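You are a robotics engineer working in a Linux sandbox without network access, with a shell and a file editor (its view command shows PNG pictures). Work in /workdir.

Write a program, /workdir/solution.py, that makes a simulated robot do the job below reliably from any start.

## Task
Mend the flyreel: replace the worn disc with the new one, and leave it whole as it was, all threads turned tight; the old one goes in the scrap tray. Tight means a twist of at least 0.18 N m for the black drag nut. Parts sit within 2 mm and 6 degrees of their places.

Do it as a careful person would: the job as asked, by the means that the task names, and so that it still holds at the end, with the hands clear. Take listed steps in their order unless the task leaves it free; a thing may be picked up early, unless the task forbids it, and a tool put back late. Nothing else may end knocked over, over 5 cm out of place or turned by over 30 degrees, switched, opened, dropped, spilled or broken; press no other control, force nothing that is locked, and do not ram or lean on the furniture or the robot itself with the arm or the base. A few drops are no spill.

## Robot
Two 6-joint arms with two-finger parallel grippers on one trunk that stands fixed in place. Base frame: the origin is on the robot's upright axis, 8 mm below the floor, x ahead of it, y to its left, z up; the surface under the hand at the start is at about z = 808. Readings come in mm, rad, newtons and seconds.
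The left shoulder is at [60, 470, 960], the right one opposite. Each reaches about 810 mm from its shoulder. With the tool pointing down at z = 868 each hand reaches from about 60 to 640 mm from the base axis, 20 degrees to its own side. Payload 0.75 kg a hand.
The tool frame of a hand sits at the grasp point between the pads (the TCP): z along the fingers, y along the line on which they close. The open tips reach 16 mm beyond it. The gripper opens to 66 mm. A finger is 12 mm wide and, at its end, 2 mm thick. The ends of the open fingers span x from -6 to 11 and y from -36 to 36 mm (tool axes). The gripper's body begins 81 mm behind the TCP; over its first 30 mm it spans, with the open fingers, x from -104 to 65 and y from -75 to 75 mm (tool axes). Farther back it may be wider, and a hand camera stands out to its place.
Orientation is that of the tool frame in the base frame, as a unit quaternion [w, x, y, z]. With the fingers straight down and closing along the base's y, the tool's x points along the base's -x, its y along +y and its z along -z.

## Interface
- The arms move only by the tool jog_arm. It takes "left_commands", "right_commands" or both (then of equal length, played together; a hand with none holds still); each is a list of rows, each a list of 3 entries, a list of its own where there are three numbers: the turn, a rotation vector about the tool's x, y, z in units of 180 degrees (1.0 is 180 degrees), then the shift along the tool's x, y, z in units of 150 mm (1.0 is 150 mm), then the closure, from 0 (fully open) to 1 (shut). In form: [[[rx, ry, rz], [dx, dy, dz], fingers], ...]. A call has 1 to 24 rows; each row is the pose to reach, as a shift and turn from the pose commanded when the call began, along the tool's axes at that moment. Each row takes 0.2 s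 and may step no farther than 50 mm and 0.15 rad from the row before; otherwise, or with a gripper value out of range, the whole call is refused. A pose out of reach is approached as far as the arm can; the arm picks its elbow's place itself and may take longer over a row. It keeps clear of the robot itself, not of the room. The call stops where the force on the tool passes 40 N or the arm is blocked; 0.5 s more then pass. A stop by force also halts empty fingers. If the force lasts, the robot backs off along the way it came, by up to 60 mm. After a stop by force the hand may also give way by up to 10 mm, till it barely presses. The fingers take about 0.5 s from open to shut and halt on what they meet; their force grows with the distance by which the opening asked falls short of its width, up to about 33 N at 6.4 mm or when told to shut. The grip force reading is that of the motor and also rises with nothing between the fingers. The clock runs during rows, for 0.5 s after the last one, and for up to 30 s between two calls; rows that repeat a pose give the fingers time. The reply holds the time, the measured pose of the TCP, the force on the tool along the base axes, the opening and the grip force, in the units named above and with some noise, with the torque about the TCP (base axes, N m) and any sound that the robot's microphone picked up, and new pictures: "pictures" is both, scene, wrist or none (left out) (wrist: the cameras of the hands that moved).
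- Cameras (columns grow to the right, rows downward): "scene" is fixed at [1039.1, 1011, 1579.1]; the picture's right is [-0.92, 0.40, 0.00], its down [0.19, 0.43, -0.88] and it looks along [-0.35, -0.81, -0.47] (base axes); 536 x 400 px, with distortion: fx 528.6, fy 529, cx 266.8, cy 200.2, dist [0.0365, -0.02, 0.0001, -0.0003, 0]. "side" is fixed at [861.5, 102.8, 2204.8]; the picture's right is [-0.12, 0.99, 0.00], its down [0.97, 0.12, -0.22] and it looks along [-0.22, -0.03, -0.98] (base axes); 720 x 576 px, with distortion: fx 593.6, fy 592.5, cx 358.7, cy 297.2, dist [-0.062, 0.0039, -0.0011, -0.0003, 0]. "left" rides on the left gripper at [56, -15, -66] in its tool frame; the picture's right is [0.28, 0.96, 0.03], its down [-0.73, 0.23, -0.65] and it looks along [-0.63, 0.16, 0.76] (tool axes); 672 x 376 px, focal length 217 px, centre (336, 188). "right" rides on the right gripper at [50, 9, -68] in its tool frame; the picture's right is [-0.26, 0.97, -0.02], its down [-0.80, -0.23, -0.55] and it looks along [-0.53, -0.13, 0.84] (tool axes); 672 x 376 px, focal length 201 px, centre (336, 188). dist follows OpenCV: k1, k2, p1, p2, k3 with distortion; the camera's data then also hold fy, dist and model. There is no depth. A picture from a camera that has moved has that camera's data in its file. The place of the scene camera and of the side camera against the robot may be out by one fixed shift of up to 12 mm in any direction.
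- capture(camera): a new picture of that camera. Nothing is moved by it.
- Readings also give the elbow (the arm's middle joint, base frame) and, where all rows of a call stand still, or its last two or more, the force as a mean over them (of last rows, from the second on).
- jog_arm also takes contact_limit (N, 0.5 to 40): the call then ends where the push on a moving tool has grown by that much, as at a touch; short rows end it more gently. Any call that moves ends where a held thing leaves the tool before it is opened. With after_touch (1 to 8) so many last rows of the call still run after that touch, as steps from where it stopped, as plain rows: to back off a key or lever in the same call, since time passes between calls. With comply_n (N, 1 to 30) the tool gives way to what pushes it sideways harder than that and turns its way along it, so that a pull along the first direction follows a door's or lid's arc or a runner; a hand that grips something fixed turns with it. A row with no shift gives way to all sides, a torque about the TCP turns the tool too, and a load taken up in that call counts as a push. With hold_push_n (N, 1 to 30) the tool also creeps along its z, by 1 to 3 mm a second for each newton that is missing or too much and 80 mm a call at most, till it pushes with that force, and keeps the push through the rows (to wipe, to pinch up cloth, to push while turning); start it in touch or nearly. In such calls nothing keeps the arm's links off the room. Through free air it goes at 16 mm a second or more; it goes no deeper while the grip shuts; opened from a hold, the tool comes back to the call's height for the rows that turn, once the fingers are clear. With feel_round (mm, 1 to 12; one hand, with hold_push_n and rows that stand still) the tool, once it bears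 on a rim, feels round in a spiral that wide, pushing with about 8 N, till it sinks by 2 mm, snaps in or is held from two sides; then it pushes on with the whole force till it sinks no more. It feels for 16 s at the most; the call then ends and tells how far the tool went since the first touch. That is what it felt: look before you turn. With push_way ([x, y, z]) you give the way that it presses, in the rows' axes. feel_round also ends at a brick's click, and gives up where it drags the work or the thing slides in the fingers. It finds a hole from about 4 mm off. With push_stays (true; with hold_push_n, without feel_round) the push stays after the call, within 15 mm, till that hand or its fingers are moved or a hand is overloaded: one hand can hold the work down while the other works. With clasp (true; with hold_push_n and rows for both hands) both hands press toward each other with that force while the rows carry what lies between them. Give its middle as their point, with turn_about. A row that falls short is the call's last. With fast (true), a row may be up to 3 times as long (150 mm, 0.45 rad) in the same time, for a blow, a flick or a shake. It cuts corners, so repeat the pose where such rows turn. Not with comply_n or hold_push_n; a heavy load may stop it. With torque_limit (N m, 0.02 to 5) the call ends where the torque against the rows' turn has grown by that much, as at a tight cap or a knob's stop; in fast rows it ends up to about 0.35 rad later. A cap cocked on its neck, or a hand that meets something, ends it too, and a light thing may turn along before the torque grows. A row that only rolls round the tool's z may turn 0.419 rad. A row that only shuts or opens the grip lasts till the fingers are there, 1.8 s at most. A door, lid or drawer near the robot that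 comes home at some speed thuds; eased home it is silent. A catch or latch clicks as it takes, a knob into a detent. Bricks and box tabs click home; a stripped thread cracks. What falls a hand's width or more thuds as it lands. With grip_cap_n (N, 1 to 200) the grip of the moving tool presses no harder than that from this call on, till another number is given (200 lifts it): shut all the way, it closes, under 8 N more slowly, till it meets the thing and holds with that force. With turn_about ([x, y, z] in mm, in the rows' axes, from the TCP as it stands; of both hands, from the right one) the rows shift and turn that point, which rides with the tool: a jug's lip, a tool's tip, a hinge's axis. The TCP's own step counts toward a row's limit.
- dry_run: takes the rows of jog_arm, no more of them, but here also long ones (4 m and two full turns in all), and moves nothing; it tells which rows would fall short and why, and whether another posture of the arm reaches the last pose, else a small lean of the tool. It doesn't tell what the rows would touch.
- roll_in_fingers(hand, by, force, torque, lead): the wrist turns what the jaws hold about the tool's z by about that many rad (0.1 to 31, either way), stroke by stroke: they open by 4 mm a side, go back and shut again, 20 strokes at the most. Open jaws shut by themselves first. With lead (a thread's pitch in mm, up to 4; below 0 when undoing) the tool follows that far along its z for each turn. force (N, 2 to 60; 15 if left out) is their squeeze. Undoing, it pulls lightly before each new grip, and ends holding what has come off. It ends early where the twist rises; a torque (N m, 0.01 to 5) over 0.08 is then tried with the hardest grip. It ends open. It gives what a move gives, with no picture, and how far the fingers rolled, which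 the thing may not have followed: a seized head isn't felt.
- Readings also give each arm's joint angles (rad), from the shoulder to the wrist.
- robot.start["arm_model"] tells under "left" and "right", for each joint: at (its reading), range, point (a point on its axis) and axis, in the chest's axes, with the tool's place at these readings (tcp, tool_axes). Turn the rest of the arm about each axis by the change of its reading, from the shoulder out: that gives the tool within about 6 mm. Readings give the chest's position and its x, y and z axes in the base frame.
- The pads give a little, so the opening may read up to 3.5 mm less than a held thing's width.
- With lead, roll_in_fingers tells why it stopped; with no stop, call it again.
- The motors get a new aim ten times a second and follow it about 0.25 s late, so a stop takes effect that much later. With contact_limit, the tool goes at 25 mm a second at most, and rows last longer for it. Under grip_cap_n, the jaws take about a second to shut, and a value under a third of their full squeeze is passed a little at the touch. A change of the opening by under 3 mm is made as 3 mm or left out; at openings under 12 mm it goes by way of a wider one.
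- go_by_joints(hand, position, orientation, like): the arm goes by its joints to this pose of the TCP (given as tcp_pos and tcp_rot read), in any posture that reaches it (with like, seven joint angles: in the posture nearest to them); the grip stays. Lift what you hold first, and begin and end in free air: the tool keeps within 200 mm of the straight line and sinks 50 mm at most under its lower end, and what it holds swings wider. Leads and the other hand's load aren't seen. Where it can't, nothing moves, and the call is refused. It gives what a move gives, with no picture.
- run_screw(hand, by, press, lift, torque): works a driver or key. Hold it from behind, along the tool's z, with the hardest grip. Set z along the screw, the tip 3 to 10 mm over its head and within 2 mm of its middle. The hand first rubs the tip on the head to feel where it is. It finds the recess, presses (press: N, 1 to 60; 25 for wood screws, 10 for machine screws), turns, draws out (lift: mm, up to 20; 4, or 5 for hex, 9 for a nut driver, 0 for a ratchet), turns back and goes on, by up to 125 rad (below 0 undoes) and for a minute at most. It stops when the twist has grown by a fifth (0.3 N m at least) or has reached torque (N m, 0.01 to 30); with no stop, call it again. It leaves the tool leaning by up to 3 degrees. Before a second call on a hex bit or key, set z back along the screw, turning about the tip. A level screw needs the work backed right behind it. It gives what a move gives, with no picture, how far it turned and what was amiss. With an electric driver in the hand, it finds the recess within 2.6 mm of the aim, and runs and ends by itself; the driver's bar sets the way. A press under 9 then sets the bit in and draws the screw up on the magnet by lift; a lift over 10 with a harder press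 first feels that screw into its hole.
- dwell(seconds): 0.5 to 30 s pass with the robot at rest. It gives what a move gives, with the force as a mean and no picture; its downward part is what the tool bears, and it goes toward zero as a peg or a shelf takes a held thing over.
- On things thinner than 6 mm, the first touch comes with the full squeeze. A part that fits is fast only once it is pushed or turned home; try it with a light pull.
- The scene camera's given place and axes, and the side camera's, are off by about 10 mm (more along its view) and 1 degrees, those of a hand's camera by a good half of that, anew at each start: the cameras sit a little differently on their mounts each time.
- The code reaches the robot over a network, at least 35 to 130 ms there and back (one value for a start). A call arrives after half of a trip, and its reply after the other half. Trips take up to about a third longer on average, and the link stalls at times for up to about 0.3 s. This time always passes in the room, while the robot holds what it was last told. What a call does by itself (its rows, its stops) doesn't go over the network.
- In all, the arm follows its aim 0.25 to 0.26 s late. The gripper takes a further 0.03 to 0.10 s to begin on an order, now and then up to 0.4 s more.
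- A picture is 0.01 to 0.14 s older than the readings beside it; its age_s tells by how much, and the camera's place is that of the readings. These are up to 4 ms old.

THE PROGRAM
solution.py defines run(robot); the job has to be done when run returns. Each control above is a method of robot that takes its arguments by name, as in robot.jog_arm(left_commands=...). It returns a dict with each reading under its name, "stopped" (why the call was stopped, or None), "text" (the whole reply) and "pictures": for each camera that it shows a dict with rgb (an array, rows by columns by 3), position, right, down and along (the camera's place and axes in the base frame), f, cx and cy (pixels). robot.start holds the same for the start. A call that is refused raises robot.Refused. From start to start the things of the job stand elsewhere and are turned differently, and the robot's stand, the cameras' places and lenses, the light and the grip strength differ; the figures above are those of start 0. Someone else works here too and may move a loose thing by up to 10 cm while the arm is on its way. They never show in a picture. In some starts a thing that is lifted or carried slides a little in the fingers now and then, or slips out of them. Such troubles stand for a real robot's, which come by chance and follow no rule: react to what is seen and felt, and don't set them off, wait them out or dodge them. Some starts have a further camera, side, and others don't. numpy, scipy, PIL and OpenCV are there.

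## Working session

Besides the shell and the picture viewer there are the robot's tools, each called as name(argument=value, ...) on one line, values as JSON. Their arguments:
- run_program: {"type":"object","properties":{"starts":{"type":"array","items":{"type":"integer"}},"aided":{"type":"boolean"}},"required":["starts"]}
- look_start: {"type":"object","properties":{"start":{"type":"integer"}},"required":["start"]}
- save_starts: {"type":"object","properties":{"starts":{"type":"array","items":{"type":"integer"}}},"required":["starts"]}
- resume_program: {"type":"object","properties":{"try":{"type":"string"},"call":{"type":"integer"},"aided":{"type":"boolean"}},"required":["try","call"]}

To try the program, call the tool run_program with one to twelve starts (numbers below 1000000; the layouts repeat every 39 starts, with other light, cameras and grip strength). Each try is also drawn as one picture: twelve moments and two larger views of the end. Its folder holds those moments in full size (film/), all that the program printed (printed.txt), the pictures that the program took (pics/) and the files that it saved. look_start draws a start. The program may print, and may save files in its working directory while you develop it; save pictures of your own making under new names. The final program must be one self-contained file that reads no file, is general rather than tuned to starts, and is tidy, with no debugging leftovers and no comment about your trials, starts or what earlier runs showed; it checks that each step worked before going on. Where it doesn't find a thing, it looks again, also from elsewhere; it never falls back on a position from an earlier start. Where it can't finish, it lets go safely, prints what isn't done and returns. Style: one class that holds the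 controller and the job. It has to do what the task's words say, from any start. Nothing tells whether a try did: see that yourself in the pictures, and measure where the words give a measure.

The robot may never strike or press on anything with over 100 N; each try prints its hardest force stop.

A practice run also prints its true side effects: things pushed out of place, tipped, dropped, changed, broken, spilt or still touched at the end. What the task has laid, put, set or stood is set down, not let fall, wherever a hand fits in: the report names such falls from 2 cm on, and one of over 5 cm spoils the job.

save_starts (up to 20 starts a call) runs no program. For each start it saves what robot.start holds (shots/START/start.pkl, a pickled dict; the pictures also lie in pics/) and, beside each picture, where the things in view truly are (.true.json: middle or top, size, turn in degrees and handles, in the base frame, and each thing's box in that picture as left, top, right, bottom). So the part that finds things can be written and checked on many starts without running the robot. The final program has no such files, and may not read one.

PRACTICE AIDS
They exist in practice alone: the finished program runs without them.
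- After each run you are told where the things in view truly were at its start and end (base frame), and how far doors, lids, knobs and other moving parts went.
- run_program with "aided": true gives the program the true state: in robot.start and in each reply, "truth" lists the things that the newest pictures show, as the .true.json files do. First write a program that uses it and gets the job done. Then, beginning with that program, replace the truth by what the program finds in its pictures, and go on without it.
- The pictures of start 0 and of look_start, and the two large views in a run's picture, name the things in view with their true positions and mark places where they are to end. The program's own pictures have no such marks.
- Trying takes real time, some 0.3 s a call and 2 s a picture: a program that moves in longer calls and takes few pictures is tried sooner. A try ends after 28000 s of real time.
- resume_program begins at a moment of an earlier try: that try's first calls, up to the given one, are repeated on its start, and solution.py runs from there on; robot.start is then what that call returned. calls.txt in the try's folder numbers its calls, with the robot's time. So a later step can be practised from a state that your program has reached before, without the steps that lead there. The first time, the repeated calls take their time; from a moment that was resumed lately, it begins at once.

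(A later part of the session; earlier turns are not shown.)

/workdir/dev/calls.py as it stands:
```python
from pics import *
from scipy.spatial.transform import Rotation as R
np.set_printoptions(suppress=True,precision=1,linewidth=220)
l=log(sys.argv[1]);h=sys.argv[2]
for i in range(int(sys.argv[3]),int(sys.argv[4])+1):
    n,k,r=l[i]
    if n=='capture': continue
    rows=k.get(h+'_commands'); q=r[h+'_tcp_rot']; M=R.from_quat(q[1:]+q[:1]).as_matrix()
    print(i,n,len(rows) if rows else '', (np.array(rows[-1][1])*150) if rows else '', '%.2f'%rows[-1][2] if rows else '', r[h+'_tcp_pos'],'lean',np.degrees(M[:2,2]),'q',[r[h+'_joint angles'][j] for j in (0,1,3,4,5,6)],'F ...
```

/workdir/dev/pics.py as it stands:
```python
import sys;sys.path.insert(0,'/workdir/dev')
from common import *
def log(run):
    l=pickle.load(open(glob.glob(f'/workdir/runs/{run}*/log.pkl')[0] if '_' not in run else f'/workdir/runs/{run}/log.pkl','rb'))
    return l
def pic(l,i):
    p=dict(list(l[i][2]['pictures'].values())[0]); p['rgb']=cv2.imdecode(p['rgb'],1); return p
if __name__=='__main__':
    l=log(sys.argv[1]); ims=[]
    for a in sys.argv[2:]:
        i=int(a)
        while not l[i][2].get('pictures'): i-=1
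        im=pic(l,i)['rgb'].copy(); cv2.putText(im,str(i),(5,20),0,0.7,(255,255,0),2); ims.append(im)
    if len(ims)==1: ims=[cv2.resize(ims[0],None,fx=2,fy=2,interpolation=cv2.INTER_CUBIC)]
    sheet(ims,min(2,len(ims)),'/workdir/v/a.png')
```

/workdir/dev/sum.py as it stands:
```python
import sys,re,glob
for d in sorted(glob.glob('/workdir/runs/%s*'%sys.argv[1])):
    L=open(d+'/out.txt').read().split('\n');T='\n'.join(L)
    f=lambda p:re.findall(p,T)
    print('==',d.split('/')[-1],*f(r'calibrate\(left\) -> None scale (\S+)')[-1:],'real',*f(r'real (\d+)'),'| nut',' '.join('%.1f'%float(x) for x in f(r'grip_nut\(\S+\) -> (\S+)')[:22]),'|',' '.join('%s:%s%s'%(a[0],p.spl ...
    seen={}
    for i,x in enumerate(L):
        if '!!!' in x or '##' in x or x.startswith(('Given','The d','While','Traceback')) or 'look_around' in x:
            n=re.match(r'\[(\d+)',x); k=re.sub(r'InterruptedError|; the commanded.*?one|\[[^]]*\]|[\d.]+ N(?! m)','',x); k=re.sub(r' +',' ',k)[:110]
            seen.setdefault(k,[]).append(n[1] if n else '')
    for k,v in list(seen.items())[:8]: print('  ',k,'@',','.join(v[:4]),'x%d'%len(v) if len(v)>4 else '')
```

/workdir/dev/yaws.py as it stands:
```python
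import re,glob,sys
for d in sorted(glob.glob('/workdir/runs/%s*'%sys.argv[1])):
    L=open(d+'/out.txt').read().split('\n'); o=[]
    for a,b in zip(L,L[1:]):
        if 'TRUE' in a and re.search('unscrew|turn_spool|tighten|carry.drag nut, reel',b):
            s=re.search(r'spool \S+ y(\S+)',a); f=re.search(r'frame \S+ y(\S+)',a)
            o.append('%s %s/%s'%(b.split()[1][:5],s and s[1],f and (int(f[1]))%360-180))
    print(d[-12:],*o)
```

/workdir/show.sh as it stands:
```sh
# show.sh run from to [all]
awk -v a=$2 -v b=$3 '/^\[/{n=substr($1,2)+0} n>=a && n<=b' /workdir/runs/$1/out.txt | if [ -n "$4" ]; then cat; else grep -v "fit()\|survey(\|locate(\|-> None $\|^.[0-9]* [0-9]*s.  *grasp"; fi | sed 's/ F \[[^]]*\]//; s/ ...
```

View /workdir/v/a.png

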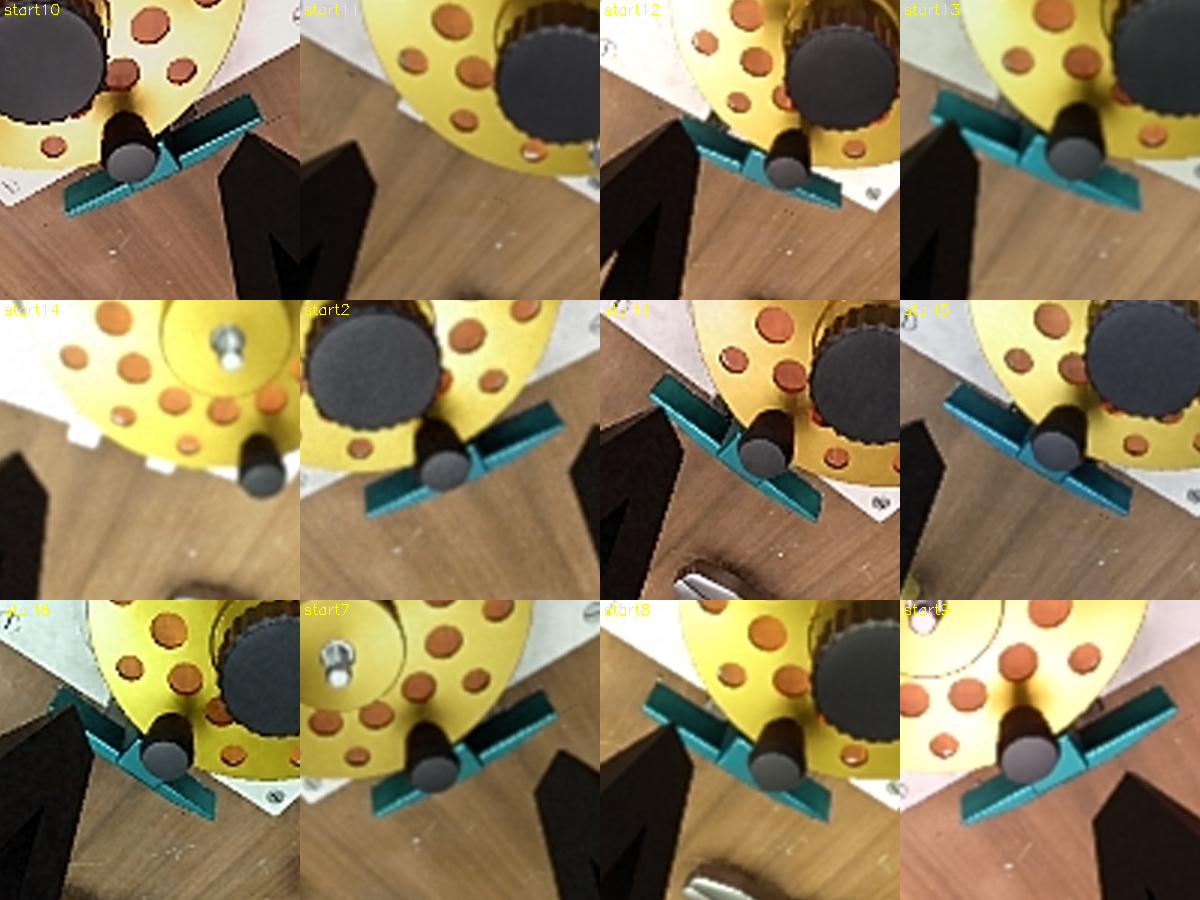

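run_program(starts=[11,14,24,38,33,20,21,22,23,25,26,27], aided=true)

```text
start 11: the program ran to its end; ended at 571 s after 490 calls; force stops 0; side effects: none; picture: runs/033_start11/film.png
truly, at the start (base frame, mm): new disc middle [395.0, -181.0, 805.0], turned 76.0 degrees; gold fly spool middle [430.0, -19.0, 835.0], turned 5.0 degrees; black drag nut middle [430.0, -19.0, 861.0], turned -28.0 degrees; scrap tray top [368.0, 126.0, 801.0], turned -58.0 degrees; scrap tray middle [368.0, 126.0, 808.0], turned -58.0 degrees; fly reel frame middle [437.0, -18.0, 832.0], turned -175.0 degrees; pliers middle [590.0, 125.0, 804.0], turned -102.0 degrees; reel clicker button middle [701.0, -45.0, 1016.0], slid to -0.0 (shut 0.0, open 12.0); sponge middle [617.0, -66.0, 815.0]
truly, at the end (base frame, mm): new disc middle [430.0, -17.0, 815.0], turned 81.0 degrees; gold fly spool middle [430.0, -17.0, 835.0], turned 2.0 degrees; black drag nut middle [430.0, -17.0, 861.0], turned 74.0 degrees; worn disc middle [366.0, 126.0, 809.0], turned -171.0 degrees; scrap tray top [368.0, 126.0, 801.0], turned -58.0 degrees; scrap tray middle [368.0, 126.0, 808.0], turned -58.0 degrees; marker pen middle [562.0, -380.0, 806.0], turned -70.0 degrees
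truly, parts that move: reel clicker button slides from 0 (shut) to 12 (open) mm: -0 at the start, -0 to -0 on the way, -0 at the end; star reel clamp turns from 0 (shut) to 90 (open) degrees: 0 at the start, 0 to 0 on the way, 0 at the end; reel spool turns from 0 (shut) to 360 (open) degrees: 0 at the start, 0 to 0 on the way, 0 at the end; wing reel clamp turns from 0 (shut) to 90 (open) degrees: 0 at the start, 0 to 0 on the way, 0 at the end; drive motor slides from 0 (shut) to 30 (open) mm: 0 at the start, 0 to 0 on the way, 0 at the end; power switch turns from 0 (shut) to 48 (open) degrees: -0 at the start, -0 to -0 on the way, -0 at the end

start 14: the program ran to its end; ended at 673 s after 598 calls; force stops 0; side effects: none; picture: runs/033_start14/film.png
truly, at the start (base frame, mm): new disc middle [379.0, -188.0, 817.0], turned 168.0 degrees; gold fly spool middle [427.0, -11.0, 847.0], turned 10.0 degrees; black drag nut middle [427.0, -11.0, 871.0], turned -11.0 degrees; scrap tray top [396.0, 120.0, 813.0], turned -73.0 degrees; scrap tray middle [396.0, 120.0, 821.0], turned -73.0 degrees; fly reel frame middle [434.0, -10.0, 843.0], turned -170.0 degrees; pliers middle [562.0, 134.0, 817.0], turned -96.0 degrees; sponge middle [636.0, -103.0, 826.0]; marker pen middle [556.0, -362.0, 819.0], turned -126.0 degrees; reel clicker button middle [704.0, -28.0, 1029.0], slid to -0.0 (shut 0.0, open 12.0)
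truly, at the end (base frame, mm): gold fly spool middle [429.0, -11.0, 846.0], turned -119.0 degrees; black drag nut middle [429.0, -11.0, 871.0], turned -174.0 degrees; worn disc middle [398.0, 121.0, 821.0], turned -163.0 degrees; scrap tray top [396.0, 120.0, 813.0], turned -73.0 degrees; scrap tray middle [396.0, 120.0, 821.0], turned -73.0 degrees; marker pen middle [556.0, -362.0, 819.0], turned -126.0 degrees
truly, parts that move: reel clicker button slides from 0 (shut) to 12 (open) mm: -0 at the start, -0 to -0 on the way, -0 at the end; star reel clamp turns from 0 (shut) to 90 (open) degrees: 0 at the start, 0 to 0 on the way, 0 at the end; reel spool turns from 0 (shut) to 360 (open) degrees: 0 at the start, 0 to 0 on the way, 0 at the end; wing reel clamp turns from 0 (shut) to 90 (open) degrees: 0 at the start, 0 to 0 on the way, 0 at the end; drive motor slides from 0 (shut) to 30 (open) mm: 0 at the start, 0 to 0 on the way, 0 at the end

start 24: the program ran to its end; ended at 544 s after 461 calls; force stops 0; side effects: none; picture: runs/033_start24/film.png
truly, at the start (base frame, mm): new disc middle [436.0, -179.0, 809.0], turned 41.0 degrees; gold fly spool middle [429.0, 11.0, 839.0], turned 7.0 degrees; black drag nut middle [429.0, 11.0, 865.0], turned -116.0 degrees; scrap tray top [402.0, 146.0, 805.0], turned -82.0 degrees; scrap tray middle [402.0, 146.0, 813.0], turned -82.0 degrees; fly reel frame middle [436.0, 12.0, 836.0], turned -173.0 degrees; pliers middle [563.0, 124.0, 809.0], turned -91.0 degrees; sponge middle [641.0, -78.0, 817.0]; marker pen middle [579.0, -405.0, 810.0], turned -85.0 degrees; reel clicker button middle [701.0, -3.0, 1020.0], slid to -0.0 (shut 0.0, open 12.0); driver battery middle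 [738.0, -320.0, 832.0], turned -88.0 degrees; star reel clamp middle [779.0, 97.0, 909.0], turned to 0.0 degrees (shut 0.0, open 90.0)
truly, at the end (base frame, mm): gold fly spool middle [431.0, 10.0, 839.0], turned 11.0 degrees; black drag nut middle [431.0, 10.0, 864.0], turned -104.0 degrees; worn disc middle [398.0, 145.0, 813.0], turned -164.0 degrees; scrap tray top [402.0, 146.0, 805.0], turned -82.0 degrees; scrap tray middle [402.0, 146.0, 813.0], turned -82.0 degrees; marker pen middle [579.0, -405.0, 810.0], turned -85.0 degrees
truly, parts that move: reel clicker button slides from 0 (shut) to 12 (open) mm: -0 at the start, -0 to -0 on the way, -0 at the end; star reel clamp turns from 0 (shut) to 90 (open) degrees: 0 at the start, 0 to 0 on the way, 0 at the end; reel spool turns from 0 (shut) to 360 (open) degrees: 0 at the start, 0 to 0 on the way, 0 at the end; wing reel clamp turns from 0 (shut) to 90 (open) degrees: 0 at the start, 0 to 0 on the way, 0 at the end; power switch turns from 0 (shut) to 48 (open) degrees: -0 at the start, -0 to -0 on the way, -0 at the end; driver trigger slides from 0 (shut) to 7 (open) mm: -0 at the start, -0 to -0 on the way, -0 at the end

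start 38: the program ran to its end; ended at 587 s after 546 calls; force stops 0; side effects: none; picture: runs/033_start38/film.png
truly, at the start (base frame, mm): new disc middle [341.0, -192.0, 818.0], turned -169.0 degrees; gold fly spool middle [417.0, -10.0, 848.0], turned -5.0 degrees; black drag nut middle [417.0, -10.0, 874.0], turned 50.0 degrees; scrap tray top [374.0, 155.0, 813.0], turned -93.0 degrees; scrap tray middle [374.0, 155.0, 821.0], turned -93.0 degrees; fly reel frame middle [424.0, -11.0, 844.0], turned 175.0 degrees; pliers middle [584.0, 93.0, 817.0], turned -103.0 degrees; marker pen middle [481.0, -362.0, 819.0], turned -48.0 degrees; sponge middle [614.0, -80.0, 826.0]; reel clicker button middle [680.0, -80.0, 1029.0], slid to -0.0 (shut 0.0, open 12.0)
truly, at the end (base frame, mm): gold fly spool middle [417.0, -9.0, 848.0], turned -5.0 degrees; black drag nut middle [417.0, -9.0, 872.0], turned -55.0 degrees; worn disc middle [370.0, 157.0, 822.0], turned -177.0 degrees; scrap tray top [374.0, 155.0, 813.0], turned -93.0 degrees; marker pen middle [481.0, -362.0, 819.0], turned -48.0 degrees; scrap tray middle [374.0, 155.0, 821.0], turned -93.0 degrees; power switch middle [555.0, -563.0, 900.0], turned to -0.0 degrees (shut 0.0, open 48.0); take-up switch middle [550.0, -623.0, 900.0], turned to -0.0 degrees (shut 0.0, open 48.0)
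truly, parts that move: reel clicker button slides from 0 (shut) to 12 (open) mm: -0 at the start, -0 to -0 on the way, -0 at the end; power switch turns from 0 (shut) to 48 (open) degrees: -0 at the start, -0 to -0 on the way, -0 at the end; take-up switch turns from 0 (shut) to 48 (open) degrees: -0 at the start, -0 to -0 on the way, -0 at the end; star reel clamp turns from 0 (shut) to 90 (open) degrees: 0 at the start, 0 to 0 on the way, 0 at the end; reel spool turns from 0 (shut) to 360 (open) degrees: 0 at the start, 0 to 0 on the way, 0 at the end; wing reel clamp turns from 0 (shut) to 90 (open) degrees: 0 at the start, 0 to 0 on the way, 0 at the end; drive motor slides from 0 (shut) to 30 (open) mm: 0 at the start, 0 to 0 on the way, 0 at the end

start 33: the program ran to its end; ended at 579 s after 492 calls; force stops 0; side effects: none; picture: runs/033_start33/film.png
truly, at the start (base frame, mm): new disc middle [460.0, -171.0, 815.0], turned 166.0 degrees; gold fly spool middle [410.0, 8.0, 844.0], turned -8.0 degrees; black drag nut middle [410.0, 8.0, 868.0], turned 172.0 degrees; scrap tray top [358.0, 130.0, 811.0], turned -102.0 degrees; scrap tray middle [358.0, 130.0, 819.0], turned -102.0 degrees; fly reel frame middle [417.0, 7.0, 840.0], turned 172.0 degrees; marker pen middle [473.0, -351.0, 816.0], turned -115.0 degrees; sponge middle [592.0, -110.0, 823.0]; reel clicker button middle [674.0, -65.0, 1026.0], slid to -0.0 (shut 0.0, open 12.0); pliers middle [595.0, 112.0, 814.0], turned -90.0 degrees
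truly, at the end (base frame, mm): gold fly spool middle [411.0, 7.0, 844.0], turned -7.0 degrees; black drag nut middle [411.0, 7.0, 868.0], turned 151.0 degrees; worn disc middle [358.0, 131.0, 819.0], turned 176.0 degrees; scrap tray top [358.0, 130.0, 811.0], turned -102.0 degrees; marker pen middle [473.0, -351.0, 816.0], turned -115.0 degrees; scrap tray middle [358.0, 130.0, 819.0], turned -102.0 degrees; power switch middle [550.0, -549.0, 897.0], turned to -0.0 degrees (shut 0.0, open 48.0); take-up switch middle [545.0, -609.0, 897.0], turned to -0.0 degrees (shut 0.0, open 48.0)
truly, parts that move: reel clicker button slides from 0 (shut) to 12 (open) mm: -0 at the start, -0 to -0 on the way, -0 at the end; power switch turns from 0 (shut) to 48 (open) degrees: -0 at the start, -0 to -0 on the way, -0 at the end; take-up switch turns from 0 (shut) to 48 (open) degrees: -0 at the start, -0 to -0 on the way, -0 at the end; star reel clamp turns from 0 (shut) to 90 (open) degrees: 0 at the start, 0 to 0 on the way, 0 at the end; reel spool turns from 0 (shut) to 360 (open) degrees: 0 at the start, 0 to 0 on the way, 0 at the end; wing reel clamp turns from 0 (shut) to 90 (open) degrees: 0 at the start, 0 to 0 on the way, 0 at the end; drive motor slides from 0 (shut) to 30 (open) mm: 0 at the start, 0 to 0 on the way, 0 at the end; driver trigger slides from 0 (shut) to 7 (open) mm: -0 at the start, -0 to -0 on the way, -0 at the end

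start 20: the program ran to its end; ended at 593 s after 492 calls; force stops 0; side effects: none; picture: runs/033_start20/film.png
truly, at the start (base frame, mm): new disc middle [335.0, -260.0, 814.0], turned -79.0 degrees; gold fly spool middle [405.0, -105.0, 844.0], turned -3.0 degrees; black drag nut middle [405.0, -105.0, 869.0], turned 177.0 degrees; scrap tray top [455.0, 59.0, 809.0], turned -96.0 degrees; marker pen middle [478.0, -508.0, 815.0], turned -60.0 degrees; scrap tray middle [455.0, 59.0, 817.0], turned -96.0 degrees; fly reel frame middle [412.0, -105.0, 841.0], turned 177.0 degrees; reel clicker button middle [672.0, -165.0, 1025.0], slid to -0.0 (shut 0.0, open 12.0); sponge middle [598.0, -217.0, 822.0]; driver battery middle [655.0, -483.0, 836.0], turned -98.0 degrees; power switch middle [564.0, -653.0, 896.0], turned to -0.0 degrees (shut 0.0, open 48.0); drive motor middle [785.0, -360.0, 1013.0], slid to 0.0 (shut 0.0, open 30.0); pliers middle [586.0, 5.0, 813.0], turned -72.0 degrees; wing reel clamp middle [757.0, -253.0, 905.0], turned to 0.0 degrees (shut 0.0, open 90.0); take-up switch middle [562.0, -713.0, 896.0], turned to -0.0 degrees (shut 0.0, open 48.0); driver trigger middle [755.0, -479.0, 836.0], slid to -0.0 (shut 0.0, open 7.0)
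truly, at the end (base frame, mm): new disc middle [406.0, -105.0, 824.0], turned -72.0 degrees; gold fly spool middle [406.0, -105.0, 844.0], turned -5.0 degrees; black drag nut middle [406.0, -105.0, 869.0], turned 16.0 degrees; worn disc middle [454.0, 62.0, 818.0], turned -149.0 degrees; scrap tray top [455.0, 59.0, 809.0], turned -96.0 degrees; marker pen middle [478.0, -508.0, 815.0], turned -60.0 degrees; fly reel frame middle [413.0, -105.0, 841.0], turned 176.0 degrees
truly, parts that move: reel clicker button slides from 0 (shut) to 12 (open) mm: -0 at the start, -0 to -0 on the way, -0 at the end; power switch turns from 0 (shut) to 48 (open) degrees: -0 at the start, -0 to -0 on the way, -0 at the end; drive motor slides from 0 (shut) to 30 (open) mm: 0 at the start, 0 to 0 on the way, 0 at the end; wing reel clamp turns from 0 (shut) to 90 (open) degrees: 0 at the start, 0 to 0 on the way, 0 at the end; take-up switch turns from 0 (shut) to 48 (open) degrees: -0 at the start, -0 to -0 on the way, -0 at the end; driver trigger slides from 0 (shut) to 7 (open) mm: -0 at the start, -0 to -0 on the way, -0 at the end; reel spool turns from 0 (shut) to 360 (open) degrees: 0 at the start, 0 to 0 on the way, 0 at the end; star reel clamp turns from 0 (shut) to 90 (open) degrees: 0 at the start, 0 to 0 on the way, 0 at the end

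start 21: the program ran to its end; ended at 549 s after 474 calls; force stops 0; side effects: none; picture: runs/033_start21/film.png
truly, at the start (base frame, mm): new disc middle [461.0, -212.0, 815.0], turned -147.0 degrees; gold fly spool middle [405.0, -68.0, 845.0], turned 2.0 degrees; black drag nut middle [405.0, -68.0, 871.0], turned -178.0 degrees; scrap tray top [388.0, 99.0, 810.0], turned -93.0 degrees; scrap tray middle [388.0, 99.0, 818.0], turned -93.0 degrees; fly reel frame middle [412.0, -67.0, 842.0], turned -178.0 degrees; pliers middle [566.0, 13.0, 814.0], turned -99.0 degrees; reel clicker button middle [675.0, -108.0, 1026.0], slid to -0.0 (shut 0.0, open 12.0); sponge middle [594.0, -168.0, 822.0]; star reel clamp middle [761.0, -15.0, 914.0], turned to 0.0 degrees (shut 0.0, open 90.0); marker pen middle [532.0, -449.0, 815.0], turned -117.0 degrees
truly, at the end (base frame, mm): gold fly spool middle [406.0, -67.0, 845.0], turned 0.0 degrees; black drag nut middle [405.0, -67.0, 871.0], turned -42.0 degrees; worn disc middle [388.0, 97.0, 819.0], turned -169.0 degrees; scrap tray top [388.0, 99.0, 810.0], turned -93.0 degrees; marker pen middle [532.0, -449.0, 815.0], turned -117.0 degrees; scrap tray middle [388.0, 99.0, 818.0], turned -93.0 degrees
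truly, parts that move: reel clicker button slides from 0 (shut) to 12 (open) mm: -0 at the start, -0 to -0 on the way, -0 at the end; star reel clamp turns from 0 (shut) to 90 (open) degrees: 0 at the start, 0 to 0 on the way, 0 at the end; reel spool turns from 0 (shut) to 360 (open) degrees: 0 at the start, 0 to 0 on the way, 0 at the end; wing reel clamp turns from 0 (shut) to 90 (open) degrees: 0 at the start, 0 to 0 on the way, 0 at the end; drive motor slides from 0 (shut) to 30 (open) mm: 0 at the start, 0 to 0 on the way, 0 at the end

start 22: the program ran to its end; ended at 562 s after 480 calls; force stops 0; side effects: none; picture: runs/033_start22/film.png
truly, at the start (base frame, mm): new disc middle [438.0, -55.0, 805.0], turned 59.0 degrees; gold fly spool middle [389.0, 98.0, 836.0], turned 3.0 degrees; black drag nut middle [389.0, 98.0, 861.0], turned -177.0 degrees; scrap tray top [326.0, 224.0, 800.0], turned -87.0 degrees; scrap tray middle [326.0, 224.0, 808.0], turned -87.0 degrees; fly reel frame middle [396.0, 99.0, 832.0], turned -177.0 degrees; pliers middle [545.0, 240.0, 804.0], turned -76.0 degrees; sponge middle [602.0, 12.0, 813.0]; reel clicker button middle [660.0, 67.0, 1016.0], slid to -0.0 (shut 0.0, open 12.0); marker pen middle [528.0, -284.0, 806.0], turned -80.0 degrees; driver battery middle [678.0, -251.0, 828.0], turned -92.0 degrees; wing reel clamp middle [754.0, -12.0, 896.0], turned to 0.0 degrees (shut 0.0, open 90.0); star reel clamp middle [744.0, 163.0, 904.0], turned to 0.0 degrees (shut 0.0, open 90.0); reel spool middle [757.0, 73.0, 974.0], turned to 0.0 degrees (shut 0.0, open 360.0); big game fishing reel middle [774.0, 74.0, 973.0], turned -87.0 degrees
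truly, at the end (base frame, mm): gold fly spool middle [389.0, 97.0, 836.0], turned 6.0 degrees; black drag nut middle [389.0, 97.0, 861.0], turned -38.0 degrees; worn disc middle [323.0, 226.0, 809.0], turned -170.0 degrees; scrap tray top [326.0, 224.0, 800.0], turned -87.0 degrees; scrap tray middle [326.0, 224.0, 808.0], turned -87.0 degrees; marker pen middle [528.0, -284.0, 806.0], turned -80.0 degrees; power switch middle [605.0, -430.0, 887.0], turned to -0.0 degrees (shut 0.0, open 48.0); pliers middle [545.0, 240.0, 804.0], turned -76.0 degrees; fly reel frame middle [396.0, 98.0, 832.0], turned -176.0 degrees; take-up switch middle [609.0, -490.0, 887.0], turned to -0.0 degrees (shut 0.0, open 48.0)
truly, parts that move: reel clicker button slides from 0 (shut) to 12 (open) mm: -0 at the start, -0 to -0 on the way, -0 at the end; wing reel clamp turns from 0 (shut) to 90 (open) degrees: 0 at the start, 0 to 0 on the way, 0 at the end; star reel clamp turns from 0 (shut) to 90 (open) degrees: 0 at the start, 0 to 0 on the way, 0 at the end; reel spool turns from 0 (shut) to 360 (open) degrees: 0 at the start, 0 to 0 on the way, 0 at the end; power switch turns from 0 (shut) to 48 (open) degrees: -0 at the start, -0 to -0 on the way, -0 at the end; take-up switch turns from 0 (shut) to 48 (open) degrees: -0 at the start, -0 to -0 on the way, -0 at the end; drive motor slides from 0 (shut) to 30 (open) mm: 0 at the start, 0 to 0 on the way, 0 at the end

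start 23: the program ran to its end; ended at 595 s after 503 calls; force stops 0; side effects: none; picture: runs/033_start23/film.png
truly, at the start (base frame, mm): new disc middle [330.0, -214.0, 806.0], turned -31.0 degrees; gold fly spool middle [402.0, -8.0, 837.0], turned -3.0 degrees; black drag nut middle [402.0, -8.0, 863.0], turned -136.0 degrees; scrap tray top [378.0, 136.0, 801.0], turned -49.0 degrees; scrap tray middle [378.0, 136.0, 809.0], turned -49.0 degrees; fly reel frame middle [409.0, -8.0, 833.0], turned 177.0 degrees; marker pen middle [496.0, -352.0, 806.0], turned -106.0 degrees; sponge middle [568.0, -127.0, 814.0]; pliers middle [554.0, 74.0, 805.0], turned -103.0 degrees; reel clicker button middle [668.0, -67.0, 1017.0], slid to -0.0 (shut 0.0, open 12.0); driver battery middle [652.0, -385.0, 828.0], turned -98.0 degrees; wing reel clamp middle [753.0, -156.0, 897.0], turned to 0.0 degrees (shut 0.0, open 90.0); power switch middle [561.0, -555.0, 888.0], turned to -0.0 degrees (shut 0.0, open 48.0); drive motor middle [782.0, -263.0, 1005.0], slid to 0.0 (shut 0.0, open 30.0); reel spool middle [765.0, -72.0, 974.0], turned to 0.0 degrees (shut 0.0, open 360.0); big game fishing reel middle [782.0, -72.0, 973.0], turned -93.0 degrees
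truly, at the end (base frame, mm): gold fly spool middle [401.0, -7.0, 836.0], turned -3.0 degrees; black drag nut middle [401.0, -7.0, 862.0], turned -98.0 degrees; worn disc middle [378.0, 136.0, 809.0], turned -173.0 degrees; scrap tray top [378.0, 136.0, 801.0], turned -49.0 degrees; marker pen middle [496.0, -352.0, 806.0], turned -106.0 degrees; scrap tray middle [378.0, 136.0, 809.0], turned -49.0 degrees; power switch middle [561.0, -555.0, 888.0], turned to -0.0 degrees (shut 0.0, open 48.0); take-up switch middle [558.0, -615.0, 888.0], turned to -0.0 degrees (shut 0.0, open 48.0)
truly, parts that move: reel clicker button slides from 0 (shut) to 12 (open) mm: -0 at the start, -0 to -0 on the way, -0 at the end; wing reel clamp turns from 0 (shut) to 90 (open) degrees: 0 at the start, 0 to 0 on the way, 0 at the end; power switch turns from 0 (shut) to 48 (open) degrees: -0 at the start, -0 to -0 on the way, -0 at the end; drive motor slides from 0 (shut) to 30 (open) mm: 0 at the start, 0 to 0 on the way, 0 at the end; reel spool turns from 0 (shut) to 360 (open) degrees: 0 at the start, 0 to 0 on the way, 0 at the end; star reel clamp turns from 0 (shut) to 90 (open) degrees: 0 at the start, 0 to 0 on the way, 0 at the end; take-up switch turns from 0 (shut) to 48 (open) degrees: -0 at the start, -0 to -0 on the way, -0 at the end

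start 25: the program ran to its end; ended at 524 s after 429 calls; force stops 0; side effects: none; picture: runs/033_start25/film.png
truly, at the start (base frame, mm): new disc middle [411.0, -97.0, 803.0], turned -60.0 degrees; gold fly spool middle [377.0, 46.0, 833.0], turned 1.0 degrees; black drag nut middle [377.0, 46.0, 860.0], turned 34.0 degrees; scrap tray top [296.0, 213.0, 799.0], turned -92.0 degrees; fly reel frame middle [384.0, 47.0, 830.0], turned -179.0 degrees; scrap tray middle [296.0, 213.0, 807.0], turned -92.0 degrees; sponge middle [571.0, -76.0, 812.0]; reel clicker button middle [647.0, 3.0, 1015.0], slid to -0.0 (shut 0.0, open 12.0); marker pen middle [464.0, -332.0, 804.0], turned -82.0 degrees; pliers middle [560.0, 139.0, 802.0], turned -72.0 degrees; driver battery middle [649.0, -315.0, 826.0], turned -94.0 degrees; wing reel clamp middle [737.0, -80.0, 895.0], turned to 0.0 degrees (shut 0.0, open 90.0); reel spool middle [744.0, 5.0, 972.0], turned to 0.0 degrees (shut 0.0, open 360.0); big game fishing reel middle [760.0, 5.0, 971.0], turned -89.0 degrees; drive motor middle [772.0, -185.0, 1003.0], slid to 0.0 (shut 0.0, open 30.0)
truly, at the end (base frame, mm): gold fly spool middle [378.0, 46.0, 833.0], turned 2.0 degrees; black drag nut middle [378.0, 46.0, 858.0], turned 143.0 degrees; worn disc middle [298.0, 218.0, 807.0], turned -171.0 degrees; scrap tray top [296.0, 213.0, 799.0], turned -92.0 degrees; scrap tray middle [296.0, 213.0, 807.0], turned -92.0 degrees; marker pen middle [464.0, -332.0, 804.0], turned -82.0 degrees; power switch middle [569.0, -491.0, 885.0], turned to -0.0 degrees (shut 0.0, open 48.0); take-up switch middle [570.0, -551.0, 885.0], turned to -0.0 degrees (shut 0.0, open 48.0)
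truly, parts that move: reel clicker button slides from 0 (shut) to 12 (open) mm: -0 at the start, -0 to -0 on the way, -0 at the end; wing reel clamp turns from 0 (shut) to 90 (open) degrees: 0 at the start, 0 to 0 on the way, 0 at the end; reel spool turns from 0 (shut) to 360 (open) degrees: 0 at the start, 0 to 0 on the way, 0 at the end; drive motor slides from 0 (shut) to 30 (open) mm: 0 at the start, 0 to 0 on the way, 0 at the end; power switch turns from 0 (shut) to 48 (open) degrees: -0 at the start, -0 to -0 on the way, -0 at the end; take-up switch turns from 0 (shut) to 48 (open) degrees: -0 at the start, -0 to -0 on the way, -0 at the end; star reel clamp turns from 0 (shut) to 90 (open) degrees: 0 at the start, 0 to 0 on the way, 0 at the end

start 26: the program ran to its end; ended at 521 s after 418 calls; force stops 0; side effects: none; picture: runs/033_start26/film.png
truly, at the start (base frame, mm): new disc middle [410.0, -132.0, 805.0], turned -154.0 degrees; gold fly spool middle [385.0, 18.0, 834.0], turned -4.0 degrees; black drag nut middle [385.0, 18.0, 859.0], turned 54.0 degrees; scrap tray top [424.0, 177.0, 801.0], turned -94.0 degrees; scrap tray middle [424.0, 177.0, 809.0], turned -94.0 degrees; fly reel frame middle [391.0, 17.0, 831.0], turned 176.0 degrees; pliers middle [557.0, 120.0, 806.0], turned -94.0 degrees; reel clicker button middle [650.0, -36.0, 1017.0], slid to -0.0 (shut 0.0, open 12.0); sponge middle [595.0, -121.0, 814.0]; marker pen middle [476.0, -347.0, 807.0], turned -144.0 degrees
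truly, at the end (base frame, mm): gold fly spool middle [385.0, 15.0, 834.0], turned -1.0 degrees; black drag nut middle [385.0, 15.0, 858.0], turned -78.0 degrees; worn disc middle [421.0, 180.0, 809.0], turned -169.0 degrees; scrap tray top [424.0, 177.0, 801.0], turned -94.0 degrees; marker pen middle [476.0, -347.0, 807.0], turned -144.0 degrees; scrap tray middle [424.0, 177.0, 809.0], turned -94.0 degrees; power switch middle [558.0, -527.0, 888.0], turned to -0.0 degrees (shut 0.0, open 48.0); take-up switch middle [557.0, -587.0, 888.0], turned to -0.0 degrees (shut 0.0, open 48.0)
truly, parts that move: reel clicker button slides from 0 (shut) to 12 (open) mm: -0 at the start, -0 to -0 on the way, -0 at the end; power switch turns from 0 (shut) to 48 (open) degrees: -0 at the start, -0 to -0 on the way, -0 at the end; take-up switch turns from 0 (shut) to 48 (open) degrees: -0 at the start, -0 to -0 on the way, -0 at the end; star reel clamp turns from 0 (shut) to 90 (open) degrees: 0 at the start, 0 to 0 on the way, 0 at the end; reel spool turns from 0 (shut) to 360 (open) degrees: 0 at the start, 0 to 0 on the way, 0 at the end; wing reel clamp turns from 0 (shut) to 90 (open) degrees: 0 at the start, 0 to 0 on the way, 0 at the end; drive motor slides from 0 (shut) to 30 (open) mm: 0 at the start, 0 to 0 on the way, 0 at the end

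start 27: the program ran to its end; ended at 602 s after 505 calls; force stops 0; side effects: none; picture: runs/033_start27/film.png
truly, at the start (base frame, mm): new disc middle [476.0, -89.0, 815.0], turned 95.0 degrees; gold fly spool middle [459.0, 58.0, 846.0], turned -2.0 degrees; black drag nut middle [459.0, 58.0, 873.0], turned -152.0 degrees; scrap tray top [504.0, 204.0, 811.0], turned -81.0 degrees; fly reel frame middle [467.0, 58.0, 842.0], turned 178.0 degrees; scrap tray middle [504.0, 204.0, 818.0], turned -81.0 degrees; pliers middle [619.0, 134.0, 814.0], turned -100.0 degrees
truly, at the end (base frame, mm): gold fly spool middle [460.0, 59.0, 846.0], turned -3.0 degrees; black drag nut middle [460.0, 59.0, 871.0], turned 128.0 degrees; worn disc middle [503.0, 205.0, 819.0], turned -167.0 degrees; scrap tray top [504.0, 204.0, 811.0], turned -81.0 degrees; scrap tray middle [504.0, 204.0, 818.0], turned -81.0 degrees; marker pen middle [562.0, -350.0, 816.0], turned -66.0 degrees; power switch middle [620.0, -489.0, 897.0], turned to -0.0 degrees (shut 0.0, open 48.0)
truly, parts that move: power switch turns from 0 (shut) to 48 (open) degrees: -0 at the start, -0 to -0 on the way, -0 at the end; take-up switch turns from 0 (shut) to 48 (open) degrees: -0 at the start, -0 to -0 on the way, -0 at the end; reel clicker button slides from 0 (shut) to 12 (open) mm: -0 at the start, -0 to -0 on the way, -0 at the end; wing reel clamp turns from 0 (shut) to 90 (open) degrees: 0 at the start, 0 to 0 on the way, 0 at the end; drive motor slides from 0 (shut) to 30 (open) mm: 0 at the start, 0 to 0 on the way, 0 at the end; reel spool turns from 0 (shut) to 360 (open) degrees: 0 at the start, 0 to 0 on the way, 0 at the end; star reel clamp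 turns from 0 (shut) to 90 (open) degrees: 0 at the start, 0 to 0 on the way, 0 at the end
```

```bash
cd /workdir; cp dev/body.py dev/body_033.py; python dev/sum.py 033; python dev/yaws.py 033;  sh show.sh 033_start14 420 600 | grep "grip_nut\|tight\|TRUE" | cut -c1-150
```

```text
== 033_start11 1.032 real 653 | nut 48.1 48.8 49.8 50.5 51.3 52.4 53.3 52.8 53.0 52.2 51.0 50.2 49.4 48.6 47.9 | r:spool.22 l:worn.25 r:new.19 r:spool.22 r:nut.01
    grasp(right, new disc, 0.19) !!! ('the new disc is no longer under the hand') @ 271 
   The drag nut is tight: 0.25 N m. @  
== 033_start14 0.972 real 771 | nut 47.7 48.6 49.4 49.8 51.0 51.8 52.6 53.6 53.6 53.0 52.0 51.4 50.4 49.8 48.8 48.0 47.7 | r:spool.24 l:worn.25 r:new.21 r:spool.24 r:nut.03
   The drag nut is tight: 0.24 N m. @  
== 033_start20 1.020 real 680 | nut 47.9 48.6 49.5 50.2 51.1 52.0 52.8 52.4 52.6 51.8 51.1 49.9 49.2 48.2 | r:spool r:worn l:worn.14 r:new r:spool r:nut
    grasp(right, new disc, 0.00) !!! ('the new disc is no longer under the hand') @ 287,299 
   The drag nut is tight: 0.28 N m. @  
== 033_start21 1.037 real 667 | nut 47.9 48.6 49.1 50.2 51.1 51.9 53.1 53.7 53.8 52.8 51.9 51.1 50.4 49.5 48.8 48.0 | r:spool l:worn.33 r:new r:spool r:nut
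   The drag nut is tight: 0.27 N m. @  
== 033_start22 1.041 real 697 | nut 47.5 48.2 49.1 50.2 50.7 51.8 52.6 53.2 52.9 53.3 52.5 51.7 50.7 49.9 49.0 48.2 47.4 | l:spool.13 l:worn l:new.32 l:spool.14 l:nut
   The drag nut is tight: 0.26 N m. @  
== 033_start23 1.045 real 681 | nut 48.8 49.5 50.3 51.2 52.2 53.1 54.0 54.0 53.1 52.0 51.5 50.3 49.6 48.7 48.0 | r:spool.16 l:worn.22 r:new.12 r:spool.15 r:nut
    grasp(right, drag nut, 0.00) !!! ('the drag nut is no longer under the hand') @ 322 
    look_around(right, ) @ 331 
   The drag nut is tight: 0.28 N m. @  
== 033_start24 1.013 real 627 | nut 48.4 49.3 50.3 51.2 51.9 51.9 52.2 51.6 50.8 49.9 49.0 48.0 | l:spool.25 l:worn.21 r:new.25 l:spool.25 l:nut.04
   The drag nut is tight: 0.27 N m. @  
== 033_start25 1.015 real 616 | nut 49.0 49.9 50.7 51.7 52.5 53.4 54.1 53.3 52.5 51.6 50.7 49.7 48.9 48.1 | l:spool l:worn r:new.25 l:spool l:nut
   The drag nut is tight: 0.28 N m. @  
== 033_start26 0.973 real 606 | nut 48.2 49.2 49.9 50.9 51.6 52.6 52.4 53.0 52.2 51.0 50.4 49.5 48.6 | l:spool.07 l:worn.03 r:new.23 l:spool.06 l:nut
   The drag nut is tight: 0.27 N m. @  
== 033_start27 1.046 real 692 | nut 49.4 50.3 51.3 52.1 52.9 53.9 54.6 53.5 52.5 51.6 50.9 50.1 49.2 48.2 | l:spool.17 l:worn.13 r:new.13 l:new.13 l:spool.17 l:nut
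   The drag nut is tight: 0.28 N m. @  
== 033_start33 0.977 real 690 | nut 47.4 48.4 49.1 50.3 50.9 51.8 52.8 53.2 54.3 53.1 52.4 51.3 50.5 49.9 49.0 48.0 | l:spool.19 l:worn.15 r:new.23 l:spool.19 l:nut
   The drag nut is tight: 0.29 N m. @  
== 033_start38 1.004 real 648 | nut 49.4 50.4 51.2 52.2 53.2 52.4 52.7 52.0 51.0 50.3 49.5 48.1 | r:spool.20 l:worn.25 r:new.17 r:spool.21 r:spool.21 r:nut
    ## jog_arm stopped in row 7 (right hand): the held thing left the tool  @ 327 
    thread_on(right) !!! ('the spool slipped out of the fingers') @ 327 
   The drag nut is tight: 0.26 N m. @  
/033_start11 unscr 4/4 turn_ 4/4 carry 4/4 tight 2/3
/033_start14 unscr 11/11 turn_ 11/10 carry 11/10 tight -119/-119
/033_start20 unscr -3/-3 turn_ -3/-2 carry -4/-2 tight -5/-4
/033_start21 unscr 2/2 turn_ 1/2 carry 1/1 tight 0/1
/033_start22 unscr 3/3 turn_ 4/3 carry 5/4 tight 6/4
/033_start23 unscr -3/-3 turn_ -2/-2 carry -2/-2 carry -3/-3 tight -3/-3
/033_start24 unscr 9/9 turn_ 8/5 carry 11/8 tight 11/8
/033_start25 unscr 1/1 turn_ 2/0 carry 3/1 tight 2/0
/033_start26 unscr -3/-3 turn_ -3/-4 carry -2/-3 tight -1/-2
/033_start27 unscr -2/-2 turn_ -2/-3 carry -2/-3 tight -3/-4
/033_start33 unscr -7/-7 turn_ -7/-9 carry -5/-8 tight -7/-9
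/033_start38 unscr -5/-5 turn_ -3/-4 carry -3/-4 tight -5/-7
[420] pull_tight() -> 0.00 
[450] grip_nut(2.85) -> 52.99 at [426. -7.9 890.2] w 24.9 lean [1.1 1.3]
[451] pull_tight() -> 0.00 
[471] grip_nut(2.85) -> 51.99 at [425.1 -8.5 891.9] w 24.6 lean [1. 1.1]
[472] pull_tight() -> 0.00 
[482] grip_nut(2.85) -> 51.40 at [424.8 -8.9 886.3] w 24.6 lean [1. 1.1]
[483] pull_tight() -> 0.00 
[491] grip_nut(2.85) -> 50.37 at [425.8 -8.6 887.3] w 24.6 lean [0.8 1.1]
[492] pull_tight() -> 0.00 
[509] grip_nut(2.85) -> 49.80 at [425.8 -9.2 885.4] w 24.9 lean [0.8 1. ]
[510] pull_tight() -> 0.00 
[518] grip_nut(2.85) -> 48.75 at [425.9 -7.5 886.5] w 24.6 lean [0.8 1.1]
0.02 0.03 0.05 0.04 0.02 0.00 0.03 0.01 0.04 0.02 0.02 0.07 0.03 0.03 0.00 0.03 0.01 0.01 [537] pull_tight() -> 0.05 
[545] grip_nut(2.85) -> 48.00 at [425.7 -7.7 886.2] w 24.4 lean [0.9 1.2]
0.09 0.01 -0.01 0.02 0.03 0.05 0.04 0.02 0.00 0.03 0.00 0.00 0.12 0.13 0.13 0.11 0.09 0.19 0.14 0.11 0.11 0.11 0.19 0.23 0.11 0.15 [571] pull_tight() 
[579] grip_nut(2.85) -> 47.68 at [427.1 -9.6 883.5] w 24.6 lean [0.8 1.1]
0.22 0.17 0.24 0.12 0.19 0.28 0.10 0.16 0.14 [588] pull_tight() -> 0.24 
The drag nut is tight: 0.24 N m.
 TRUE new 429,-11,827 y47 t0; spool 429,-11,846 y-119 t0; nut 429,-11,871 y-174 t0; worn 398,121,821 y-163 t0; frame 425,-17,843 y61 t0; tray 396,120,
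 TRUE new 429,-11,827 y47 t0; spool 429,-11,846 y-119 t0; nut 429,-11,871 y-174 t0; worn 398,121,821 y-163 t0; frame 425,-17,843 y61 t0; tray 396,120,
```

```bash
cd /workdir; python dev/calls.py 033_start14 right 543 589 | sed 's/jog_arm//; s/\[0. 0. 0.\] 1.00//' | cut -c1-170
```

```text
543  1 [-1.  -1.8  0.6] 0.41 [428.9, -9.6, 884.1] lean [1.6 0.3] q [0.902, 1.012, 0.51, -0.019, 1.599, -2.848] F [-1.9, -2.3, -2.3] Tz -0.02 w 39.6
544  1  [428.5, -9.3, 884.1] lean [1.6 0.3] q [0.902, 1.011, 0.51, -0.019, 1.599, -2.848] F [8.8, 10.7, 0.7] Tz 0.0 w 24.4
545  1 [-2.2  2.8 13.4] 1.00 [428.5, -9.4, 883.9] lean [1.8 0.4] q [0.902, 1.0, 0.532, -0.019, 1.583, -2.847] F [11.4, 14.4, 11.2] Tz -0.02 w 24.4
546  1  [428.5, -9.4, 883.9] lean [2.  0.6] q [0.902, 0.993, 0.548, -0.019, 1.571, -2.761] F [-11.3, -13.8, 1.8] Tz 0.1 w 24.4
547  1  [428.4, -9.5, 883.9] lean [1.9 0.7] q [0.902, 0.993, 0.545, -0.019, 1.574, -2.615] F [-8.7, -10.5, 3.8] Tz 0.02 w 24.4
548  1  [428.3, -10.2, 883.9] lean [1.8 0.4] q [0.902, 0.997, 0.541, -0.021, 1.58, -2.388] F [0.5, 1.6, 6.1] Tz 0.0 w 24.6
549  1  [428.5, -10.0, 883.6] lean [1.9 0.5] q [0.902, 0.995, 0.541, -0.021, 1.576, -2.089] F [-4.5, -5.5, 6.9] Tz 0.03 w 24.6
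550  1  [428.5, -10.0, 883.5] lean [1.9 0.4] q [0.902, 1.002, 0.532, -0.021, 1.585, -1.789] F [7.2, 10.0, 13.9] Tz 0.04 w 24.6
551  1  [428.5, -10.0, 883.5] lean [2.  0.5] q [0.904, 0.995, 0.543, -0.023, 1.576, -1.504] F [-0.9, -1.6, 6.9] Tz 0.06 w 24.6
552  1  [428.5, -10.0, 883.5] lean [1.9 0.7] q [0.902, 0.995, 0.543, -0.019, 1.576, -1.246] F [-11.3, -11.0, 1.4] Tz 0.05 w 24.6
553  1  [428.4, -9.6, 883.4] lean [1.8 0.4] q [0.902, 1.005, 0.524, -0.021, 1.59, -0.977] F [7.3, 9.8, 11.1] Tz 0.03 w 24.6
554  1  [428.5, -9.6, 883.3] lean [1.9 0.6] q [0.902, 1.0, 0.534, -0.021, 1.581, -0.684] F [4.3, 5.8, 9.0] Tz 0.01 w 24.6
555  1  [428.4, -9.6, 883.3] lean [1.9 0.4] q [0.902, 1.0, 0.534, -0.021, 1.581, -0.384] F [-11.3, -13.2, 1.7] Tz 0.04 w 24.6
556  1  [428.5, -9.6, 883.1] lean [2.  0.4] q [0.902, 0.998, 0.539, -0.023, 1.578, -0.096] F [10.2, 14.1, 12.0] Tz 0.01 w 24.4
557  1  [428.6, -9.6, 883.0] lean [2.  0.5] q [0.902, 0.998, 0.538, -0.021, 1.578, 0.195] F [9.0, 12.8, 11.8] Tz 0.01 w 24.4
558  1  [428.4, -9.9, 883.0] lean [1.9 0.4] q [0.902, 0.998, 0.538, -0.021, 1.58, 0.492] F [-11.0, -14.2, 2.0] Tz 0.13 w 24.4
559  1  [428.1, -10.3, 882.7] lean [1.9 0.3] q [0.902, 0.997, 0.543, -0.021, 1.578, 0.661] F [7.1, 9.0, 11.8] Tz 0.14 w 24.4
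560  1  [429.0, -10.4, 882.7] lean [1.8 0.4] q [0.901, 1.004, 0.531, -0.019, 1.587, 0.813] F [1.1, 0.7, 6.5] Tz 0.14 w 24.6
561  1  [429.0, -10.0, 882.6] lean [1.8 0.4] q [0.902, 1.004, 0.529, -0.019, 1.585, 0.969] F [1.4, 1.7, 7.8] Tz 0.12 w 24.4
562  1  [428.9, -9.8, 882.3] lean [1.8 0.2] q [0.902, 1.009, 0.522, -0.019, 1.588, 1.15] F [-12.2, -15.2, 1.8] Tz 0.1 w 24.6
563  1  [430.2, -10.2, 882.2] lean [2.  0.4] q [0.901, 1.007, 0.525, -0.021, 1.583, 1.349] F [1.1, 1.3, 5.9] Tz 0.2 w 24.6
564  1  [430.0, -10.6, 882.1] lean [1.9 0.4] q [0.901, 1.002, 0.534, -0.019, 1.58, 1.426] F [10.5, 14.4, 10.3] Tz 0.15 w 24.6
565  1  [428.4, -10.3, 882.0] lean [1.6 0.3] q [0.901, 1.005, 0.529, -0.017, 1.588, 1.548] F [-13.3, -16.9, 1.1] Tz 0.12 w 24.6
566  1  [428.7, -10.6, 882.0] lean [1.6 0.2] q [0.901, 1.005, 0.529, -0.019, 1.588, 1.716] F [-11.8, -14.6, 1.6] Tz 0.12 w 24.6
567  1  [429.6, -10.5, 882.2] lean [1.7 0.1] q [0.901, 1.011, 0.518, -0.021, 1.593, 1.895] F [2.0, 2.0, 7.8] Tz 0.12 w 24.6
568  1  [431.1, -10.8, 882.0] lean [1.8 0.5] q [0.899, 1.007, 0.524, -0.019, 1.585, 2.063] F [11.1, 14.1, 10.9] Tz 0.2 w 24.6
569  1  [431.4, -10.7, 882.0] lean [2.  0.6] q [0.897, 1.004, 0.532, -0.021, 1.578, 2.14] F [13.2, 15.2, 11.3] Tz 0.24 w 24.6
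570  1  [430.3, -10.8, 882.0] lean [1.7 0.3] q [0.899, 1.007, 0.525, -0.017, 1.585, 2.208] F [-12.6, -16.4, -0.1] Tz 0.12 w 24.6
571  1  [430.3, -10.7, 881.9] lean [1.7 0.4] q [0.899, 1.007, 0.525, -0.017, 1.585, 2.297] F [-2.2, -3.9, 4.5] Tz 0.16 w 24.6
572  1 [ 1.1  1.1 -6.9] 1.00 [430.0, -11.0, 882.1] lean [1.6 0.3] q [0.899, 1.007, 0.524, -0.019, 1.588, 2.299] F [-13.6, -17.5, -0.3] Tz 0.04 w 24.6
573  1 [0. 0. 0.] 0.41 [429.5, -10.8, 882.0] lean [1.4 0.4] q [0.899, 1.007, 0.524, -0.014, 1.588, 2.299] F [-12.3, -14.5, -1.9] Tz 0.01 w 39.6
574  15 [0. 0. 0.] 0.41 [429.2, -11.3, 875.4] lean [ 1.  -0.2] q [0.899, 1.021, 0.52, -0.016, 1.59, -2.85] F [-1.1, -1.7, -2.0] Tz 0.01 w 39.6
576  1 [ 0.8 -1.6 -6.6] 0.41 [429.7, -11.5, 881.3] lean [ 1.2 -0.1] q [0.899, 1.021, 0.499, -0.019, 1.609, -2.854] F [-5.0, -6.9, -2.2] Tz -0.01 w 39.6
577  1 [-0.5  1.5  2. ] 0.41 [429.6, -11.4, 881.3] lean [ 1.2 -0.1] q [0.899, 1.021, 0.499, -0.019, 1.609, -2.854] F [2.9, 3.3, -0.1] Tz 0.02 w 39.6
578  1  [429.6, -11.4, 881.3] lean [ 1.2 -0.1] q [0.899, 1.021, 0.499, -0.019, 1.609, -2.854] F [1.8, 2.5, 0.2] Tz -0.03 w 24.6
579  1 [-2.9 -1.1 14.2] 1.00 [429.8, -11.4, 881.2] lean [1.7 0.3] q [0.899, 0.998, 0.545, -0.019, 1.574, -2.852] F [9.9, 11.1, 13.0] Tz 0.03 w 24.6
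580  1  [430.5, -10.0, 881.3] lean [2.2 0.7] q [0.901, 0.995, 0.552, -0.021, 1.56, -2.78] F [12.8, 14.0, 11.5] Tz 0.23 w 24.6
581  1  [430.0, -9.9, 881.3] lean [2.2 0.5] q [0.902, 0.995, 0.552, -0.024, 1.562, -2.716] F [-8.0, -9.5, 5.0] Tz 0.18 w 24.6
582  1  [429.7, -10.1, 881.3] lean [2.3 0.7] q [0.902, 0.988, 0.565, -0.024, 1.552, -2.627] F [12.5, 15.2, 12.5] Tz 0.25 w 24.6
583  1  [429.1, -9.9, 881.2] lean [2.  0.4] q [0.902, 0.997, 0.548, -0.023, 1.569, -2.56] F [2.8, 3.2, 6.4] Tz 0.13 w 24.6
584  1  [429.8, -9.7, 881.2] lean [2.  0.6] q [0.901, 0.997, 0.548, -0.021, 1.566, -2.477] F [8.3, 9.9, 10.1] Tz 0.2 w 24.6
585  1  [429.9, -10.0, 881.1] lean [2.1 0.6] q [0.901, 0.991, 0.557, -0.023, 1.56, -2.403] F [13.0, 15.5, 11.4] Tz 0.29 w 24.6
586  1  [429.5, -10.1, 881.1] lean [2.2 0.6] q [0.902, 0.991, 0.557, -0.024, 1.562, -2.335] F [7.7, 10.2, 7.4] Tz 0.11 w 24.6
587  1  [429.4, -10.0, 881.1] lean [2.1 0.5] q [0.902, 0.993, 0.557, -0.023, 1.562, -2.248] F [5.0, 5.5, 6.4] Tz 0.17 w 24.6
588  1  [429.2, -10.4, 881.0] lean [2.  0.5] q [0.902, 0.993, 0.553, -0.023, 1.566, -2.128] F [-13.4, -15.2, 1.3] Tz 0.15 w 24.6
589  1 [ 1.5 -0.9 -8.8] 1.00 [428.8, -10.4, 881.1] lean [1.9 0.2] q [0.902, 0.997, 0.546, -0.023, 1.573, -2.121] F [-10.1, -11.4, -0.5] Tz -0.04 w 24.6
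```

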